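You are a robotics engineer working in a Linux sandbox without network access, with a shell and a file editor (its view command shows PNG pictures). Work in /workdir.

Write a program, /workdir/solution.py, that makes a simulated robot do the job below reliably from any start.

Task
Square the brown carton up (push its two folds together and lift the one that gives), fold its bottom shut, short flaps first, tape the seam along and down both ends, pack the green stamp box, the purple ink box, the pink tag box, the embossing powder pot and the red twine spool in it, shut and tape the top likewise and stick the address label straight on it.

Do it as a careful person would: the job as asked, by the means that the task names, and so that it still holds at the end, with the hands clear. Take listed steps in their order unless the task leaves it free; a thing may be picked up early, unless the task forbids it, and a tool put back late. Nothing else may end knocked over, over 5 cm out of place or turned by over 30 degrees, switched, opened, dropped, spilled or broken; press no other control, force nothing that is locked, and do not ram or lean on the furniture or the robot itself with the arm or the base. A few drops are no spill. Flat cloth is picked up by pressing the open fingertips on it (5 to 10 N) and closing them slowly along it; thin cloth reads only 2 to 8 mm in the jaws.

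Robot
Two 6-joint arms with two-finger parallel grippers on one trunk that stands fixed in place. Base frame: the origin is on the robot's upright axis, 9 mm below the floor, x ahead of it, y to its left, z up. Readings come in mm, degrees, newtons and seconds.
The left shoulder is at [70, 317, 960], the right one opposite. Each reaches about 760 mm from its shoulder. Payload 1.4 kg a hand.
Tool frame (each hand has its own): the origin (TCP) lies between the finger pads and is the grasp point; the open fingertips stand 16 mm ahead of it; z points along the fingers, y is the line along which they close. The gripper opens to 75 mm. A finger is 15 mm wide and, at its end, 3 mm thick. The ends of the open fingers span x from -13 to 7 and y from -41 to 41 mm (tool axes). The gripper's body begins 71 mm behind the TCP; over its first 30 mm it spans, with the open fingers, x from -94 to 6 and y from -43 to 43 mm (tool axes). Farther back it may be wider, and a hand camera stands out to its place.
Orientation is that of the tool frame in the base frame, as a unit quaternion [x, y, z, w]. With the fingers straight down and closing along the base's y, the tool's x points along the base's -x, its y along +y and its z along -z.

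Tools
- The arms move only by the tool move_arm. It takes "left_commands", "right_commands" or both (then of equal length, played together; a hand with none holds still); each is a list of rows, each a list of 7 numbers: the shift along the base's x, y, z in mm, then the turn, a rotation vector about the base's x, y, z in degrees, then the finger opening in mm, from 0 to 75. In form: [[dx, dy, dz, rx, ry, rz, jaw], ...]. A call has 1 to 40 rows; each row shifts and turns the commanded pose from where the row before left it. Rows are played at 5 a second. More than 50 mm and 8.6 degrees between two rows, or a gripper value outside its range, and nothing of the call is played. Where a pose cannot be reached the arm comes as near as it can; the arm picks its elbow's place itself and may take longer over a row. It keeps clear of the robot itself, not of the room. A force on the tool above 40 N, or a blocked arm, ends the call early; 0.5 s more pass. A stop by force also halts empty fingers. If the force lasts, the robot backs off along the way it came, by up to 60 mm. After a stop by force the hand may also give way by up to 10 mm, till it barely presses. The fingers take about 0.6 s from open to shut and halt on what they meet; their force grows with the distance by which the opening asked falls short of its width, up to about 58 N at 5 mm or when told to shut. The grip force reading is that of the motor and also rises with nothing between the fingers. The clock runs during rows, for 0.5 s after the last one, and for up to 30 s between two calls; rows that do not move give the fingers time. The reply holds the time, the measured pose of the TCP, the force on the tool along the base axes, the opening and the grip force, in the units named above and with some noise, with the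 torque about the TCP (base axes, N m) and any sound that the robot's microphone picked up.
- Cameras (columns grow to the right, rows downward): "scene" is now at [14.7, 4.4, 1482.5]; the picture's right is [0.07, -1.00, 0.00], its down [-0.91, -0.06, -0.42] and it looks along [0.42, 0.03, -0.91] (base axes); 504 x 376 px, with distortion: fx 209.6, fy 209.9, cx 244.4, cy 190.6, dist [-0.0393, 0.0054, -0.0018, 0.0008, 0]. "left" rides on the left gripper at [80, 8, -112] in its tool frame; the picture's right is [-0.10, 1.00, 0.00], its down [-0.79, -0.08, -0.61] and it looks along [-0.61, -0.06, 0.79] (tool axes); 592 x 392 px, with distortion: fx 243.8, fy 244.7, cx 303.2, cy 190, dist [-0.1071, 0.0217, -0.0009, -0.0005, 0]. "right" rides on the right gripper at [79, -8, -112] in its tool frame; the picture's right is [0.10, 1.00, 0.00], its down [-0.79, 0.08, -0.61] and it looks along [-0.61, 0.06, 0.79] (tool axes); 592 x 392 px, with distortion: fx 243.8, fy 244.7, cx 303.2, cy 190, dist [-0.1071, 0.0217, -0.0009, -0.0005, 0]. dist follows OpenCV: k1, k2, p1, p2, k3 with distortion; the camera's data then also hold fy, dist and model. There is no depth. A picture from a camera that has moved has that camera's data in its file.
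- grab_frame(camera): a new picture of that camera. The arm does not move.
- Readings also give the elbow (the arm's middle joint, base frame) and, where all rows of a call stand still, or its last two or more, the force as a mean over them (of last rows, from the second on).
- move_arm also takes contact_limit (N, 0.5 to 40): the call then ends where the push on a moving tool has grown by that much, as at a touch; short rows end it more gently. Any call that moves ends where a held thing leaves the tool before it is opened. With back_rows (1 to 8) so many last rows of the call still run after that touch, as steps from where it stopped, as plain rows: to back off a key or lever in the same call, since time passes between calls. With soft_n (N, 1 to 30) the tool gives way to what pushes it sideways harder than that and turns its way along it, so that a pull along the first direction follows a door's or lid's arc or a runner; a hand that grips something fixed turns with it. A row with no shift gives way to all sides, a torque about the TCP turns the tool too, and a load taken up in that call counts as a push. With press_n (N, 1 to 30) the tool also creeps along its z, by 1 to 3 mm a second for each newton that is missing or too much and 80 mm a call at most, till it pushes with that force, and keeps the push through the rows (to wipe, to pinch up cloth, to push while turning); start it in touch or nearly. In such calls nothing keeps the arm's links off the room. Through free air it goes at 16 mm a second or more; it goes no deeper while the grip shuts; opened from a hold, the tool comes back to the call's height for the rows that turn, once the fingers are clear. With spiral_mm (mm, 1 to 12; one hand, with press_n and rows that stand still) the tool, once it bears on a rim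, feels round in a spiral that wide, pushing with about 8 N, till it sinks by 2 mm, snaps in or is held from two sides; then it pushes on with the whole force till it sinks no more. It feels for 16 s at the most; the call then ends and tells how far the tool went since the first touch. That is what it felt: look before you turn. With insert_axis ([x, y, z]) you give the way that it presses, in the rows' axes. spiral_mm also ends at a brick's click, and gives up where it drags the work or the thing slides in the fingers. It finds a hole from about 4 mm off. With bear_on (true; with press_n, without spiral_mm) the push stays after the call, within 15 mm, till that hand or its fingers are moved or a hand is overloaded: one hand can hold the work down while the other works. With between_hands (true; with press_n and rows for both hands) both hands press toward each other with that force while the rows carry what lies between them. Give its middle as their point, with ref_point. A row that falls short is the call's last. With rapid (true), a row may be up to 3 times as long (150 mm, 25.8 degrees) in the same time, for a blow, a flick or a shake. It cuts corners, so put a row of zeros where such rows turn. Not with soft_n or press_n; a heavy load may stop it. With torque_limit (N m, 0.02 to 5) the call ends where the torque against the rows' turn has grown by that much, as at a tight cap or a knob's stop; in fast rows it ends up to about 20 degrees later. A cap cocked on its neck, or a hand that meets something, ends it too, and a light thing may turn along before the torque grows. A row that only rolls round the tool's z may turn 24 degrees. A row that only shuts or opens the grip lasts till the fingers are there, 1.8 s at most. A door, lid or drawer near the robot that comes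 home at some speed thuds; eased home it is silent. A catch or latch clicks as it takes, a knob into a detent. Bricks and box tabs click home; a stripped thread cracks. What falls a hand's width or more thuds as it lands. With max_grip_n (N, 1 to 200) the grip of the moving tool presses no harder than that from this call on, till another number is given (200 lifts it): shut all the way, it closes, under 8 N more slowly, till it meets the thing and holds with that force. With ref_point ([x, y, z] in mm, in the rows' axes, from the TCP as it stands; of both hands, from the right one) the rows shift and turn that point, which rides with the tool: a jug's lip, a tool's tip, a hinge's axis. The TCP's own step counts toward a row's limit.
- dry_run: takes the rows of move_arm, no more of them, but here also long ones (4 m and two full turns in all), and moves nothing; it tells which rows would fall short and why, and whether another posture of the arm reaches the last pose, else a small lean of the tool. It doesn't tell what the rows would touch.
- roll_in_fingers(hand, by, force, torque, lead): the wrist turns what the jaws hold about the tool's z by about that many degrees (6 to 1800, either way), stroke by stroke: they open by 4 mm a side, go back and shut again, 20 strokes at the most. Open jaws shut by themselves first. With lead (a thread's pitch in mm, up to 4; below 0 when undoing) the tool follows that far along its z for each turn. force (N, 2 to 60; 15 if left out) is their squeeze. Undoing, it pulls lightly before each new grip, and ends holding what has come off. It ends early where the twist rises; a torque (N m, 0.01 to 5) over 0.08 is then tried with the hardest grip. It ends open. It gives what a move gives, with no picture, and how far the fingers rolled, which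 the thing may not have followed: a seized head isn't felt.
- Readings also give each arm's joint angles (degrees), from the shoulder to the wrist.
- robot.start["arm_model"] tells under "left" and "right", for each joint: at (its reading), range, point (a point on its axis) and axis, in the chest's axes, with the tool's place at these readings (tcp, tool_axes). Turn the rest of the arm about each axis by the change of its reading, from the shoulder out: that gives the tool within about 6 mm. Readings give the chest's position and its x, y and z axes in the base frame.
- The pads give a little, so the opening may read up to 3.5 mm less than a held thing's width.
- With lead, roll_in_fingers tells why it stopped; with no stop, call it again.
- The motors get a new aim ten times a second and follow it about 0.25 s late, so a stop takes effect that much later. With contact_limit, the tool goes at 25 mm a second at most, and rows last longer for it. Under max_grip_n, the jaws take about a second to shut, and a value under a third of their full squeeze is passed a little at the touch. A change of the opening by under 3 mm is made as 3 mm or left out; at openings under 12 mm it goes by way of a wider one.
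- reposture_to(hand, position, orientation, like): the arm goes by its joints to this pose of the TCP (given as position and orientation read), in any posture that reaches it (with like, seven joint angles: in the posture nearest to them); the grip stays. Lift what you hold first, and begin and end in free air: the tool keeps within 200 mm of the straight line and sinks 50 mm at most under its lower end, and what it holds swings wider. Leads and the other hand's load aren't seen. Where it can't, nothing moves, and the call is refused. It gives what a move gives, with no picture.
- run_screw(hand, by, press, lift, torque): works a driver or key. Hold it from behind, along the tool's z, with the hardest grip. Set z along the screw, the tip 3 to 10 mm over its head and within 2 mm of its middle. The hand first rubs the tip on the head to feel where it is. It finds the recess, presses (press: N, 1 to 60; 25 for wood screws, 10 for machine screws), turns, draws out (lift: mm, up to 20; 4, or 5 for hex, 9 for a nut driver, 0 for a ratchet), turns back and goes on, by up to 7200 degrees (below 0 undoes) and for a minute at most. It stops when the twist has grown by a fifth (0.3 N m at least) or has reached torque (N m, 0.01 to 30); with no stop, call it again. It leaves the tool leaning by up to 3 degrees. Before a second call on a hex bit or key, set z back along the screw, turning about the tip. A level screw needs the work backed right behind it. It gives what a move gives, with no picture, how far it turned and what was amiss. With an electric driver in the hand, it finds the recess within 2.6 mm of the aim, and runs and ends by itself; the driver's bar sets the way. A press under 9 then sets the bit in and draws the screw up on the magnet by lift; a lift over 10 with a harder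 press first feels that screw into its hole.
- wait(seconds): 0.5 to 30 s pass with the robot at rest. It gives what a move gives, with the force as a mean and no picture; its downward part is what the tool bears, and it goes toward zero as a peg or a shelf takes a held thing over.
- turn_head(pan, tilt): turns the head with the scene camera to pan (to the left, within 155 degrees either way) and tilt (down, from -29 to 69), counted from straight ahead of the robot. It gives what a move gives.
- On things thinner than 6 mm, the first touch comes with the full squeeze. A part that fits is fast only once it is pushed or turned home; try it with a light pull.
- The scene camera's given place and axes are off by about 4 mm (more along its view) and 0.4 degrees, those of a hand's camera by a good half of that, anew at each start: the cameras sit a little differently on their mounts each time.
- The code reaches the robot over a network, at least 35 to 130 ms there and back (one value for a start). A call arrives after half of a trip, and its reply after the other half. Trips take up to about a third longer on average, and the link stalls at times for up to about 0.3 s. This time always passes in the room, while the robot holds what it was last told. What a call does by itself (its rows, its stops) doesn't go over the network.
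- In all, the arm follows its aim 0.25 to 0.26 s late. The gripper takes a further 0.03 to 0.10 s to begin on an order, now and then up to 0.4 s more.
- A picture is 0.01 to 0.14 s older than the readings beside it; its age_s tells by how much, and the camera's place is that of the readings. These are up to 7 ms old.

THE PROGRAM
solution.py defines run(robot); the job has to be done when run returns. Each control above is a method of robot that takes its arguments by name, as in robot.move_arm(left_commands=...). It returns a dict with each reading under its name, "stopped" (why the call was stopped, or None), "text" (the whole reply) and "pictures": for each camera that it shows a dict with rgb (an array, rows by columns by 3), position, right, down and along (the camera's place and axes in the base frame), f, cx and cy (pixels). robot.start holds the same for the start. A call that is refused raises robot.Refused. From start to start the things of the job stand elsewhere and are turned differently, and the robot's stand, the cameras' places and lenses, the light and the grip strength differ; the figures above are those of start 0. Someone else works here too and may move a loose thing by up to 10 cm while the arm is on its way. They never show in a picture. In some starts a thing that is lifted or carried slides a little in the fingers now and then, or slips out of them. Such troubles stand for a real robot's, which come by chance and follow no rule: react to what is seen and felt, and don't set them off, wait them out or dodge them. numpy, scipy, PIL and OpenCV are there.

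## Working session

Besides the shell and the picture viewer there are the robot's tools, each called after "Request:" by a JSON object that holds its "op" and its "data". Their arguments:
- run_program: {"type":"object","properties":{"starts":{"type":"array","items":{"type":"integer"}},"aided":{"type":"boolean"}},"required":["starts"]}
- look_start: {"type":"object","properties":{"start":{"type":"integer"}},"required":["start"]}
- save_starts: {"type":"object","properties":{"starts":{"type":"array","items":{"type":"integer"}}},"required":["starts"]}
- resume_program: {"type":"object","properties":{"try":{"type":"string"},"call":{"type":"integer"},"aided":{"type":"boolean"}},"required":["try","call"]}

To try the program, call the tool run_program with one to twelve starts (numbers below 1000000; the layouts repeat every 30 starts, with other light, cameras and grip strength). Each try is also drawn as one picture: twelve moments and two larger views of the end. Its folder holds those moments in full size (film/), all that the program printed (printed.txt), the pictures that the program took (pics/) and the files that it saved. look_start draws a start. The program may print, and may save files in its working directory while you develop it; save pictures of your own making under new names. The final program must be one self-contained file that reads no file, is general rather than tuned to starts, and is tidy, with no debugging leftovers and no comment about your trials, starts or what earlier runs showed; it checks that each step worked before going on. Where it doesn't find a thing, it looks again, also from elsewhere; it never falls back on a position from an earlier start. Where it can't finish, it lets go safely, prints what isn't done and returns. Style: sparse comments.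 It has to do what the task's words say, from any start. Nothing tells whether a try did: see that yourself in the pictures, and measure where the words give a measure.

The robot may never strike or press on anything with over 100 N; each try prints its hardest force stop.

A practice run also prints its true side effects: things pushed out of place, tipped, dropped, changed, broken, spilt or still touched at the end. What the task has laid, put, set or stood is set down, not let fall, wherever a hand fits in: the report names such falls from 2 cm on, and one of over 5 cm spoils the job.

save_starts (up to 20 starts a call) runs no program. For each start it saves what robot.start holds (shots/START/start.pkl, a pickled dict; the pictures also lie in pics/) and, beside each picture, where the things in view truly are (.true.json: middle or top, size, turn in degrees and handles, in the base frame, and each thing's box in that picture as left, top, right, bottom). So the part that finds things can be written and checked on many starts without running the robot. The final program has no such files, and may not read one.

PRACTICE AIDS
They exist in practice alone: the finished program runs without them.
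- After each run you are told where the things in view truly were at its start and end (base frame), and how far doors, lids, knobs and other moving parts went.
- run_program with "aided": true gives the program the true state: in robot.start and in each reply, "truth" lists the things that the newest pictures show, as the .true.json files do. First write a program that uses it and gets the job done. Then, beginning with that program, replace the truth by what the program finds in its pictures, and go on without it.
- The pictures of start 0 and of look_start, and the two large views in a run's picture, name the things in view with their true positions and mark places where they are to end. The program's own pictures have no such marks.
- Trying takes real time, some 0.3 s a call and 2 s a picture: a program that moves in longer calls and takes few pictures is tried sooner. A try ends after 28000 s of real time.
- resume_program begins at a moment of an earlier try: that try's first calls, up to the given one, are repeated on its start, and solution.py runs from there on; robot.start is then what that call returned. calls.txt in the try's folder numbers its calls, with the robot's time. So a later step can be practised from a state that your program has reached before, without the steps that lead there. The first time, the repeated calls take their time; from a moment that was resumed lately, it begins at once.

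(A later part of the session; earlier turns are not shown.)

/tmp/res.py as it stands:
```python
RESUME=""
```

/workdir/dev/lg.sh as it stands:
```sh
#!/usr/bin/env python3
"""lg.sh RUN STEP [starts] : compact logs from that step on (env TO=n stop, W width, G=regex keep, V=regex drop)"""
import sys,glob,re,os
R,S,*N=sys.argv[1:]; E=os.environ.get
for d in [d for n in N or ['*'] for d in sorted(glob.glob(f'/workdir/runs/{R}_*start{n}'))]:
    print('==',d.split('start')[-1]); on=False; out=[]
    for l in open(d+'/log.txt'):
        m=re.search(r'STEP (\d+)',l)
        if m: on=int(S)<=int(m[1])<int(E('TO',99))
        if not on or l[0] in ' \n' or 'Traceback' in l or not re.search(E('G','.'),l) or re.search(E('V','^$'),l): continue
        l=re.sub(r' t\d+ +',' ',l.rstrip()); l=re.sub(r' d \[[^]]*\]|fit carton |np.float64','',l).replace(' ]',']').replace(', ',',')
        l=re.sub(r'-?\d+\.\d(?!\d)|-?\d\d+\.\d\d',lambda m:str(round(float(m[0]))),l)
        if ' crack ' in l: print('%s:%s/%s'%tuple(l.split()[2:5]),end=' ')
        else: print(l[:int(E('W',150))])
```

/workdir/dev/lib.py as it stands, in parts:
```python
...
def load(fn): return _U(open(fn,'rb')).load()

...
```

```bash
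cd /workdir && G="taped|TROUBLE|!! ..(stop|right|left)" W=130 dev/lg.sh 075 4 56 47| grep -v "\[[56][0-9] [56][0-9] [56]" | head -50; G="stopped|bend" TO=2 W=100 dev/lg.sh 075 1 54 84; grep -h "stopped" runs/075_start{54,84}/log.txt | cut -c1-100
```

```text
== 56
174 taped [1] [11 12 12 12 12 13 17]
176 taped [1 0] [-0 -0 0 0 -0 -0 0 0 -0 0 -0 -0 0 0 0 0 0 0]
176 taped [1 0] [0 0 0 0 0 0 0]
176 TROUBLE the tape does not stick
198 taped [1] [11 11 11 11 12 12 16]
200 taped [1 0] [0 -0 -0 -0 -0 0 0 0 0 0 0 0 0 -0 -0 -0 -0 -0]
200 taped [1 0] [0 0 0 0 0 0 0]
200 TROUBLE the tape does not stick
222 taped [1] [10 10 11 11 12 13 16]
224 taped [1 0] [0 0 0 0 0 0 0 0 0 0 0 -0 0 0 0 0 0 0]
224 taped [1 0] [49 50 57 0 0 0 0]
224 TROUBLE the tape does not stick
236 !! {'right hand out of reach,approached as far as the arm can': "row 1 (row 1: the arm can't take that pose from this posture;
238 TROUBLE the tape gun has moved in the fingers
== 47
174 taped [1] [16 16 15 16 17 20 25]
174 taped [1] [16 16 15 16 17 20 25]
236 taped [1] [18 18 17 17 18 21 28]
236 taped [1] [18 18 17 17 18 21 28]
379 TROUBLE the green stamp box cannot be gripped
488 taped [1] [13 12 12 12 14 17 22]
490 taped [1 0] [-0 -0 -0 -0 -0 0 -0 0 0 0 -0 0 0 -0 -0 0 0 0]
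490 taped [1 0] [27 0 0 0 0 0 0]
490 TROUBLE the tape does not stick
512 taped [1] [14 14 14 14 15 18 24]
514 taped [1 0] [-0 -0 -0 0 0 0 0 0 0 0 0 0 -0 -0 0 0 0 0]
514 taped [1 0] [26 0 0 0 0 0 0]
514 TROUBLE the tape does not stick
536 taped [1] [12 13 14 14 15 18 24]
538 taped [1 0] [-0 -0 0 0 0 -0 -0 -0 0 -0 0 0 -0 0 -0 0 0 0]
538 taped [1 0] [0 0 0 0 0 0 0]
538 TROUBLE the tape does not stick
560 taped [1] [12 12 12 12 14 18 24]
562 taped [1 0] [-0 -0 0 0 0 0 0 0 0 -0 0 -0 -0 0 0 0 0 0]
562 taped [1 0] [0 0 0 0 0 0 0]
562 TROUBLE the tape does not stick
== 54
89 bend 36 [1 181 3] [0 -158 86] 19
90 !! {'stopped': 'stopped in row 11 (left hand): the force on the tool passed its limit at 40 N (th
90 bend 90 [9 128 3] [-1 -169 130] 46
91 bend 90 [0 45 3] [-1 -144 150] 128
93 bend 149 [-1 173 220] [3 -55 108] 114
== 84
89 bend 36 [0 179 3] [1 -157 92] 23
90 !! {'stopped': 'stopped in row 9 (left hand): the force on the tool passed its limit at 40 N (the
90 bend 90 [8 144 4] [0 -166 123] 37
91 bend 90 [4 44 4] [-1 -139 149] 135
93 bend 149 [-2 170 218] [0 -59 108] 116
90 t130   !! {'stopped': 'stopped in row 11 (left hand): the force on the tool passed its limit at 4
90 t134   !! {'stopped': 'stopped in row 9 (left hand): the force on the tool passed its limit at 40
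485 t940   !! {'stopped': 'stopped in row 8 (right hand): the held thing left the tool; the commande
```

```bash
cd /workdir && sed -n '/^class View/,/^def /p' src/d_calib.py; grep -m1 "can't take" runs/075_start56/log.txt | cut -c1-400; sed -n '/^22[4-9] /,$p' runs/075_start56/log.txt | cut -c1-130 | grep -v taped | head -24; python3 - <<'E'
import cv2,glob,json,numpy as np
f=sorted(glob.glob('runs/075_start47/pics/*_right.png'))[-1]
g=[x for x in sorted(glob.glob('runs/075_start56/pics/*_right.png')) if json.load(open(x[:-3]+'json'))['position'][2]>1190 and int(x.split('/')[-1][:3])>170]
print(g,[json.load(open(x[:-3]+'json'))['position'] for x in g])
g=min(g,key=lambda x: json.load(open(x[:-3]+'json'))['position'][0])
cv2.imwrite('v/m.png',np.hstack([cv2.imread(f),cv2.imread(g)]))
E
```

```text
class View:
    """A picture, with the camera's place and the part of it that the robot hides."""

    def __init__(self, bot, name, picture):
        self.rgb, self.dist = picture["rgb"], np.array(picture["dist"], float)
        self.K = np.array([[picture["f"], 0, picture["cx"]], [0, picture["fy"], picture["cy"]], [0, 0, 1]])
        self.told = camera_pose(picture)
        self.bot, self.arm = bot, getattr(bot, name, None)
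        if self.arm:
            self.q = self.arm.told.solve(self.told @ inv(self.arm.camera))[0]
            self.seat = inv(self.arm.told.fk(self.q)) @ self.told
            self.sense, self.effort = self.arm.sense, self.arm.effort(self.q, self.arm.force)
        self.place()
        self.balls = np.vstack([arm.balls(bare=True) for arm in bot.arms])

    def place(self, scatter=0):
        arm = self.arm
        if arm:
            self.true_q = self.q + arm.misreading(self.q, self.effort, self.sense) + scatter
            self.pose = arm.kin.fk(self.true_q) @ self.seat @ arm.mount
        else:
            self.pose = self.told @ self.bot.mount
        self.eye = self.pose[:3, 3]

    def project(self, points):
        """Pixels; points behind the camera or far to its side land outside the picture."""
        c = (points - self.eye) @ self.pose[:3, :3]
        depth = np.maximum(c[..., 2], norm(c[..., :2]) / 2.2)
        x, y = c[..., 0] / depth, c[..., 1] / depth
        k1, k2, p1, p2, k3 = self.dist
        r2 = x * x + y * y
        k = 1 + r2 * (k1 + r2 * (k2 + r2 * k3)) + 2 * (p1 * y + p2 * x)
        return np.stack([x * k + p2 * r2, y * k + p1 * r2], -1) * self.K.diagonal()[:2] + self.K[:2, 2]

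    def straighten(self, pixels):
        pixels = np.array(pixels, float).reshape(-1, 1, 2)
        return cv2.undistortPointsIter(pixels, self.K, self.dist, None, None, (3, 30, 1e-8))[:, 0]

    def rays(self, pixels):
        xy = self.straighten(pixels)
        rays = np.c_[xy, np.ones(len(xy))] @ self.pose[:3, :3].T
        return rays / norm(rays)[:, None]

    def on_level(self, pixels, z):
        rays = self.rays(pixels)
        return self.eye + rays * (z - self.eye[2]) / np.minimum(rays[:, 2:], -1e-3)

    @cached_property
    def colours(self):
        return Colours(self.rgb)

    @cached_property
    def clear(self):
        height, width = self.rgb.shape[:2]
        free = self.sees(self.eye + 1500 * self.rays(grid(range(2, height, 4), range(2, width, 4))[:, ::-1]))
        return cv2.resize(np.uint8(free).reshape(len(range(2, height, 4)), -1), (width, height)) > 0

    def sees(self, points, border=4):
        pixels = self.project(points)
        inside = ((pixels > border) & (pixels < np.array(self.rgb.shape[1::-1]) - 1 - border)).all(-1)
        rays, centres = points - self.eye, self.balls[:, :3] - self.eye
        length = norm(rays)[..., None]
        along = rays / length @ centres.T
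        hidden = (dot(centres, centres) - along ** 2 < (self.balls[:, 3] + 1) ** 2) & (along < length - 8) & (along > 45)
        return inside & ~hidden.any(-1)


def features(view):
236 t452   !! {'right hand out of reach, approached as far as the arm can': "row 1 (row 1: the arm can't take that pose from this posture; short by 0.0 mm and 5.0 degrees)"}
224 t433   TROUBLE the tape does not stick
227 t437   fit carton ok 0.81 [444.4 36.9 741.9 35.1 -0.2 88.9 78.4 89 86.5] d [-0.8 -0.1 0 0.1] [461.0, 37.0, 916.0] -145 BB=90 F
229 t437   gauge 0.58 [-1.8 0 2.8 -1.1 2.6 1.6]
229 t437   laying 0 [390.3 -241.5 769.2] [0 0 14.8] 0
232 t443   gauge 0.69 [-5.8 0.7 1.8 1.2 0.3 -0.8]
236 t452   !! {'right hand out of reach, approached as far as the arm can': "row 1 (row 1: the arm can't take that pose from this 
238 t455   TROUBLE the tape gun has moved in the fingers
238 t455 FAILED Traceback (most recent call last):
  File "solution.py", line 1900, in tape_strip
    self.tape_top(END - 16 if first else -50)
    ~~~~~~~~~~~~~^^^^^^^^^^^^^^^^^^^^^^^^^^^^
  File "solution.py", line 1834, in tape_top
    self.check_gun("scene", right)
    ~~~~~~~~~~~~~~^^^^^^^^^^^^^^^^
  File "solution.py", line 1811, in check_gun
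    raise Failed("the tape gun has moved in the fingers")
<run_path>.Failed: the tape gun has moved in the fingers

['runs/075_start56/pics/175_right.png', 'runs/075_start56/pics/198_right.png', 'runs/075_start56/pics/203_right.png', 'runs/075_start56/pics/224_right.png', 'runs/075_start56/pics/229_right.png', 'runs/075_start56/pics/249_right.png', 'runs/075_start56/pics/254_right.png'] [[350.6, -80.4, 1272.3], [145.9, -206.5, 1206.8], [359.1, -75.4, 1220.8], [141.5, -202.7, 1210.3], [351.2, -70.2, 1222.8], [136.0, -197.6, 1213.1], [339.9, -56.1, 1227.1]]
```

View /workdir/v/m.png

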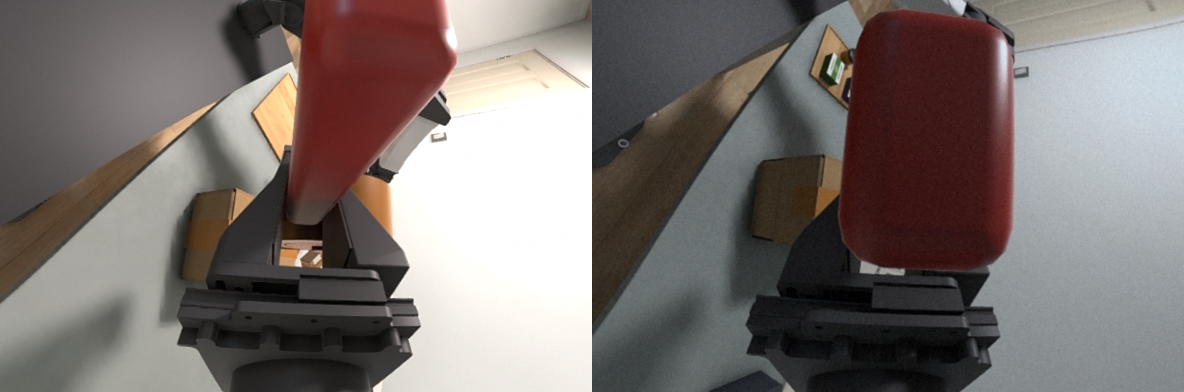

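```bash
cd /workdir && wc src/*.py && cat src/i_tape.py
```

```text
   123    334   2513 src/a_base.py
   124    959   6394 src/b_kin.py
   234   1374  11491 src/c_bot.py
   183   1122   9374 src/d_calib.py
   243   1584  12772 src/e_fit.py
   140    836   6178 src/f_things.py
   185   1096   9217 src/g_bench.py
   421   2881  22707 src/h_square.py
   272   1694  13982 src/i_tape.py
   170   1133   9223 src/j_pack.py
    78    459   3921 src/k_label.py
    44    183   1857 src/z_job.py
  2217  13655 109629 total
# ---------------------------------------------------------------- taping

ROLL, ROLLER, ROLLER_RADIUS = vec(129, 26, 0), vec(234.5, -32.5, 0), 12
GUN_GRASP = pose((48, 0, -4), rot(Y, -35) @ DOWN)
GUN_GRIPS = [(GUN_GRASP, 21)]
GUN_GRIPS += [(pose(R=rot(X, roll)) @ pose((x, 0, 6), rot(Y, tilt) @ rot(Z, turn) @ DOWN), 35 if roll % 180 else 21)
              for roll, x, tilt, turn in grid((0, 90, 180, 270), (20, 42), (-35, -18, 0, 18, 35), (0, 180))]
GUN_GRIPS += [(pose(ROLL, rot(X, 90) @ rot(Y, tilt) @ rot(Z, turn) @ DOWN) @ pose(-30 * Z), 53)
              for tilt, turn in grid(range(0, 360, 20), (0, 180))]
GUN_CORNERS = tape_gun((0, 0, 0, 0)).corners
END = HALF_LENGTH + BOARD / 2
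TAIL = 58


def gun_at(along, up, pitch):
    return tip_at((along, 0, up), rot(Y, pitch) @ rot(X, 90), ROLLER)


def holder_at(arm, across, up):
    return tip_at((-74, across, up), level(arm, -90, 28))


def brace_at(arm, out):
    return tip_at((END + 1 + out, 0, -25), level(arm, -112, 14))


def taped(views, F, seam):
    """Whether a picture is more strongly coloured along the seam than on the bare card beside it."""
    points = apply(F, seam[:, None] + grid([0], (-12, 12, -48, 48), [0]))
    gain = np.array([lookup(view.colours.strength, view.project(points)) for view in views]) @ vec(1, 1, -1, -1) / 2
    seen = np.array([view.sees(points).all(1) for view in views])
    log("  taped", seen.mean(1), 100 * gain[-1] * seen[-1])
    return np.any(seen & (gain > 0.15), 0).sum() >= 0.7 * seen.any(0).sum()


class Taping(Handling):
    gun_home, gun_rests = None, True

    def along(self):
        """The frame on the carton's top whose x runs along the seam, away from the right arm."""
        F = self.carton.frame
        F[2, 3] = self.carton.rim
        return F if abs(wrap(heading(F) - self.right.bearing(F[:3, 3]))) < 90 else turned(F, 180)

    def awkwardness(self, poses, jaw, wanted=6):
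        q, margin = self.right.kin.solve(poses)
        return lack(self.right.room(q, self.obstacles(self.gun) + [self.top], jaw=jaw, bare=True), wanted) + 3 * lack(margin, 5)

    def near_home(self, steps):
        """Places for the gun at these steps from its home, and the price of each."""
        places = self.gun_home @ frame(*(steps + (95, 0, 0, 0)).T) @ pose(-95 * X)
        crowding = lack(clearance(carried(places, as_balls(GUN_CORNERS)), self.obstacles(self.gun)), 10)
        return places, norm(steps / (20, 20, 1, 14)) ** 2 + steps.any(1) * crowding

    def choose_home(self):
        """Where the gun lies, or a little farther off if the handle is too near the robot for the working grasp."""
        self.gun_home = self.gun.frame
        if self.awkwardness(self.gun_home @ GUN_GRASP, 56, 2):
            places, cost = self.near_home(grid(range(0, 100, 4), range(-20, 21, 10), [0], range(-22, 23, 2)))
            self.gun_home = places[(cost + 4 * self.awkwardness(places @ GUN_GRASP, 56, 12)).argmin()]
            log("  shift gun", inv(self.gun.frame) @ self.gun_home)

    def plan_laying(self, grasp, width):
        """The price, the gun's pose and how it then lies: flat, tilted so that it settles, or else on its roll for a new grip."""
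        if self.awkwardness(self.gun_home @ grasp, width + 20, 0) < 10:
            return 0, self.gun_home, 0
        ways = [((roll / 7) ** 2, pose(R=rot(X, roll)), 0) for roll in (0, 15, -15, 25, -25, 35, -35, 45, -45)]
        (places, prices), plans = self.near_home(grid((0, 50, 100), (0, -40, 40), [0], range(-90, 91, 15))), []
        for price, tilt, lie in ways + [(90, GUN_RESTS[1] @ pose(R=rot(X, -8)), 1)]:
            poses = places @ shifted(tilt, -(29 + apply(tilt, GUN_CORNERS)[:, 2].min()) * Z)
            cost = price + prices + self.awkwardness(poses @ grasp, width + 20, 9)
            plans.append((cost.min(), poses[cost.argmin()], lie))
        return min(plans, key=lambda plan: plan[0])

    def choose_grip(self):
        if self.gun_home is None or self.gun_rests and norm((self.gun.frame - self.gun_home)[:2, 3]) > 20:
            self.choose_home()
        body, costs = self.gun.frame @ GUN_RESTS[self.gun.lie], []
        for grasp, width in GUN_GRIPS:
            jaw = min(width + 35, 75)
            cost = self.awkwardness(body @ grasp, jaw, 6 if costs else 2)
            if not costs and not cost:
                return grasp, width
            if cost < 300:
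                hand = self.right.kin.balls(self.right.kin.solve(body @ grasp)[0], jaw)
                cost += lack(clearance(hand, self.gun.solids), -5) + self.plan_laying(grasp, width)[0] + (grasp[0, 3] < 30) * 5
            costs.append(cost if cost < 300 else cost + 1000)
        log("  grip", np.argmin(costs), min(costs))
        if min(costs) > 300:
            raise Failed("the tape gun lies out of reach")
        return GUN_GRIPS[np.argmin(costs)]

    def lift_gun(self):
        def hover():
            self.gun_grip = grasp, width = self.choose_grip()
            right.jaw = min(width + 35, 75)
            return {right: shifted(gun.frame @ GUN_RESTS[gun.lie] @ grasp, 95 * Z)}

        right, gun = self.right, self.gun
        self.approach(gun, hover, "scene", right, jaw=None)
        (grasp, width), jaw = self.gun_grip, right.jaw
        T, self.gun_rests = gun.frame @ GUN_RESTS[gun.lie] @ grasp, False
        self.go(right, shifted(T, 50 * Z), speed=20)
        self.settle(right, times=1)
        if not (self.go(right, T, speed=10) and -6 < self.grip(right, 0, max_grip_n=200) - width < 4):
            self.grip(right, jaw)
            self.go(right, shifted(T, 95 * Z), speed=16)
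            gun.lost = True
            raise Failed("the tape gun cannot be gripped")
        gun.lay(0)
        right.hold(gun, grasp, ROLLER, (vec(105, 10, 0), 4))
        self.go(right, T, shifted(T, 110 * Z), speed=16)
        self.gauge(right, "scene", right)

    def put_gun(self):
        """If it has swung down in the fingers, its nose lands first and the table turns it back."""
        def plan():
            swung = norm(turn_between(right.grasp, grasp)) > 12
            held = pose(right.grasp[:3, 3], grasp[:3, :3]) if swung else right.grasp
            return place @ held, swung * place[:3, :3] @ (8, 0, 40)

        right, gun, (grasp, width) = self.right, self.gun, self.gun_grip
        price, place, lie = self.plan_laying(grasp, width)
        log("  laying", price, place[:3, 3], to_rotvec(place[:3, :3]), lie)
        T, extra = plan()
        self.reach({right: shifted(T, 90 * Z + extra * (4, 4, 1.2))})
        self.gauge(right, "scene", right)
        T, extra = plan()
        self.go(right, shifted(T, 18 * Z + extra), speed=7 if extra.any() else 18)
        self.go(right, shifted(T, -3 * Z), speed=5)
        gun.values = vec(*place[:2, 3], self.gun_home[2, 3], heading(place))
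        right.release()
        gun.lay(lie)
        gun.lost = extra.any() or norm(turn_between(place, self.gun_home)) + norm((place - self.gun_home)[:2, 3]) > 1
        self.gun_rests = not gun.lost
        self.go(right, T)
        self.grip(right, min(width + 30, 75))
        self.go(right, shifted(T, -70 * T[:3, 2] * (abs(T[2, 1]) > 0.3)), speed=12)
        self.go(right, shifted(right.goal, 110 * Z), speed=22)

    def take_gun(self):
        """A gun that has fallen, swung in the fingers or lies too near the robot is first laid right."""
        for _ in range(5):
            if not self.right.thing:
                self.lift_gun()
            if self.gun_sits():
                return
            self.put_gun()
        raise Failed("the tape gun cannot be held for taping")

    def gun_sits(self):
        grasp = self.right.grasp
        return norm(turn_between(grasp, GUN_GRASP)) < 12 and norm((grasp - GUN_GRASP)[:3, 3]) < 18

    def check_gun(self, *cameras):
        if self.gauge(self.right, *cameras) < 0.25 or not self.gun_sits():
            self.put_gun()
            raise Failed("the tape gun has moved in the fingers")

    def return_gun(self):
        for _ in range(5):
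            if self.gun_rests:
                return
            if not self.right.thing:
                self.lift_gun()
            self.put_gun()
        raise Failed("the tape gun cannot be put back")

    def roller(self, F, along, up, pitch, force=NO_FORCE):
        return F @ gun_at(along, up, pitch) @ self.right.grasp, F[:3, :3] @ force

    def tape_top(self, start):
        """Rolls tape from this point of the seam to its near end; the left hand keeps loose flaps down meanwhile."""
        def hover():
            F = self.along()
            return {right: self.roller(F, start, 120 if loose else 70, 42)[0],
                    left: F @ (holder_at(left, -42, 90) if loose else shifted(brace_at(left, 40), 30 * Z))}

        (left, right), loose = self.arms, self.carton.flaps[1::2].min() < 62
        self.approach(self.carton, hover, "scene", left)
        self.check_gun("scene", right)
        if not self.faces(*self.stance, (28, 11)):
            raise Failed("the carton has moved")
        F = self.along()
        if loose:
            self.go(left, F @ holder_at(left, -42, 60), (F @ holder_at(left, -42, 25), -3 * Z),
                    (F @ holder_at(left, -30, 3), -8 * Z), speed=9)
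            log("  holder", apply(inv(F), left.tip))
        self.go(right, self.roller(F, start, 36, 42), speed=18)
        self.settle(right, times=1)
        self.go(right, self.roller(F, start, ROLLER_RADIUS, 42, -4 * Z),
                *[self.roller(F, u, ROLLER_RADIUS, 42, -11 * Z) for u in (start, start - 30)], speed=5)
        log("  tack", apply(inv(F), right.tip), self.heard)
        if loose:
            self.go(left, F @ holder_at(left, -30, 8), F @ holder_at(left, 0, 20), F @ holder_at(left, 130, 40), speed=25)
        self.go(right, *[self.roller(F, u, ROLLER_RADIUS, 38, -8 * Z) for u in (start - 45, 8 - END)], speed=8)
        log("  end", apply(inv(F), right.tip))
        self.go(right, *[self.roller(F, 8 - END, up, 38) for up in (ROLLER_RADIUS, 24)], self.roller(F, -END - 28, 18, 35), speed=10)
        self.carton.flaps[:] = 89

    def tape_end(self):
        """Rolls the tape down the near wall, which the left hand backs, till it is heard to unwind; then tilts the blade onto it."""
        def press(*stages):
            self.move({right: [self.roller(track, wall, up, pitch, push * X) for up, pitch, push in stages],
                       left: [(F @ brace_at(left, 0), -push * (F[:3, 0] + 0.35 * Z)) for _, _, push in stages]}, 4, 3)
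            log("  wall", stages[-1], apply(inv(F), right.tip), apply(inv(F), left.tip), self.heard)

        (left, right), F, wall = self.arms, self.along(), -END - ROLLER_RADIUS
        self.reach({left: F @ brace_at(left, 30), right: self.roller(F, wall - 16, 10, 33)[0]})
        for aside in -2, -13, 9:
            self.carton.fit(self.look("scene"), 60, 10)
            self.check_gun("scene")
            F = self.along()
            track, self.heard = F @ pose(aside * Y), ""
            self.move({left: [F @ brace_at(left, 4)], right: [self.roller(track, wall - 9, -25, 30)]}, 10)
            self.settle(right, times=1)
            press((-25, 30, 0), (-25, 30, 2), (-25, 30, 7), (-8, 30, 7), (-TAIL, 30, 7))
            if self.heard.count("rip") > 1:
                break
            press((-TAIL, 30, 0))
            self.move({left: [F @ brace_at(left, 15)], right: [self.roller(track, wall - 12, up, 30) for up in (-TAIL, -15)]}, 10)
        else:
            self.go(right, self.roller(track, wall - 9, -TAIL, 32), speed=10)
        press((-TAIL, 32, 5), (-TAIL, 56, 5), (-TAIL, 56, 0))
        self.move({left: [F @ brace_at(left, 30), F @ shifted(brace_at(left, 40), vec(0, 90, 70))],
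                   right: [self.roller(F, wall - 25, 5 - TAIL, 50), self.roller(F, wall - 15, 50, 45)]}, 18)

    def tape(self):
        """Two strips overlap on the seam; each ends down one wall, so the carton is turned round between them."""
        (left, right), carton = self.arms, self.carton
        poses = [(right, gun_at(*at) @ GUN_GRASP) for at in ((92, 36, 42), (-140, 10, 33), (-136, -TAIL, 30), (-125, -TAIL, 56))]
        poses += [(left, T) for T in (holder_at(left, -42, 3), brace_at(left, 5))]
        place = self.best_place(poses, right.bearing(self.station[:3, 3]) - 9)
        for first in True, False:
            yaw = carton.values[3]
            self.stance = yaw + wrap(heading(place) - yaw, 180) - 180 * (not first), place[:3, 3]
            self.face(*self.stance, (14, 5))
            self.insist(self.tape_strip, first)
            self.insist(self.return_gun)

    def tape_strip(self, first):
        right = self.right
        if not self.faces(*self.stance, (28, 11)):
            self.return_gun()
            self.face(*self.stance, (14, 5))
        self.take_gun()
        self.tape_top(END - 16 if first else -50)
        self.tape_end()
        self.reach({right: shifted(self.gun_home @ right.grasp, 90 * Z)})
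        self.find(self.carton, "scene", self.left, loose=(1, 3))
        F, views = self.along(), self.look("scene")
        top, wall = grid(range(-95, 80 if first else 96, 10), [0], [2]), grid([-END], [0], range(-45, -10, 5))
        if not taped(views, F, wall):
            self.reach({right: self.roller(F, -END - 20, 100, 33)[0]})
            views += self.look(right)
        if not (taped(views, F, top) and taped(views, F, wall)):
            raise Failed("the tape does not stick")

    def turn_over(self):
        self.insist(self.lay_down)
        self.insist(self.set_upright)

    def lay_down(self):
        self.face_robot()
        if not self.roll((-55, 112), HALF_WIDTH + BOARD / 2, HALF_HEIGHT + FLAP, lying=True, bottom_shut=True):
            raise Failed("the carton does not tip onto its side")

    def set_upright(self):
        if not self.roll((-35, 83), HALF_HEIGHT + 4, HALF_WIDTH + BOARD / 2, lying=False, bottom_shut=True):
            raise Failed("the carton does not tip onto its bottom")
```

```bash
cd /workdir && cat build.py dev.sh && ls && ls dev && cat dev/lg.sh
```

```text
#!/usr/bin/env python3
"""build.py [dev files...] : concatenates src/*.py (+ dev files) into solution.py"""
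import sys,glob
src=''.join(open(f).read() for f in sorted(glob.glob('/workdir/src/*.py')))
for f in sys.argv[1:]: src+='\n'+(f+'\n' if '=' in f else open(f).read())
src=src.rstrip()+'\n'
compile(src,'solution.py','exec'); open('/workdir/solution.py','w').write(src)
#!/bin/bash
# dev.sh UNTIL [run step] : builds a development solution.py; with run+step it embeds that state and prints the call to resume from
cd /workdir; R='""'
if [ -n "$2" ]; then R=$(python3 -c "
import base64,zlib;print(repr(base64.b64encode(zlib.compress(open('runs/$2/state$3.pkl','rb').read())).decode()))")
OMP_NUM_THREADS=1 python3 -c "
exec(open('dev/lib.py').read()); print('resume at call',load('runs/$2/state$3.pkl')[1])"; fi
echo "RESUME=$R" > /tmp/res.py; ./build.py /tmp/res.py "UNTIL=$1" dev/hooks.py $EXTRA
__pycache__
build.py
crop.py
dev
dev.sh
exp
fake.py
last.sh
mk.sh
mont.py
old
pics
runs
shots
solution.py
src
start0
v
cache
cal1.py
col.py
collect.py
ed.py
fake.py
fake_patch.py
fk.sh
fric.py
hooks.py
lg.sh
lib.py
places.py
plan.py
poses.py
refit.py
survey20.py
t1.py
t10.py
t11.py
t12.py
t13.py
t14.py
t2.py
t3.py
t30.py
t31.py
t32.py
t33.py
t34.py
t4.py
t40.py
t41.py
t42.py
t43.py
t44.py
t45.py
t5.py
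t50.py
t51.py
t52.py
t53.py
t54.py
t6.py
t60.py
t61.py
t62.py
t63.py
t64.py
t65.py
t7.py
t8.py
t9.py
x1.py
x2.py
x3.py
x4.py
#!/usr/bin/env python3
"""lg.sh RUN STEP [starts] : compact logs from that step on (env TO=n stop, W width, G=regex keep, V=regex drop)"""
import sys,glob,re,os
R,S,*N=sys.argv[1:]; E=os.environ.get
for d in [d for n in N or ['*'] for d in sorted(glob.glob(f'/workdir/runs/{R}_*start{n}'))]:
    print('==',d.split('start')[-1]); on=False; out=[]
    for l in open(d+'/log.txt'):
        m=re.search(r'STEP (\d+)',l)
        if m: on=int(S)<=int(m[1])<int(E('TO',99))
        if not on or l[0] in ' \n' or 'Traceback' in l or not re.search(E('G','.'),l) or re.search(E('V','^$'),l): continue
        l=re.sub(r' t\d+ +',' ',l.rstrip()); l=re.sub(r' d \[[^]]*\]|fit carton |np.float64','',l).replace(' ]',']').replace(', ',',')
        l=re.sub(r'-?\d+\.\d(?!\d)|-?\d\d+\.\d\d',lambda m:str(round(float(m[0]))),l)
        if ' crack ' in l: print('%s:%s/%s'%tuple(l.split()[2:5]),end=' ')
        else: print(l[:int(E('W',150))])
```

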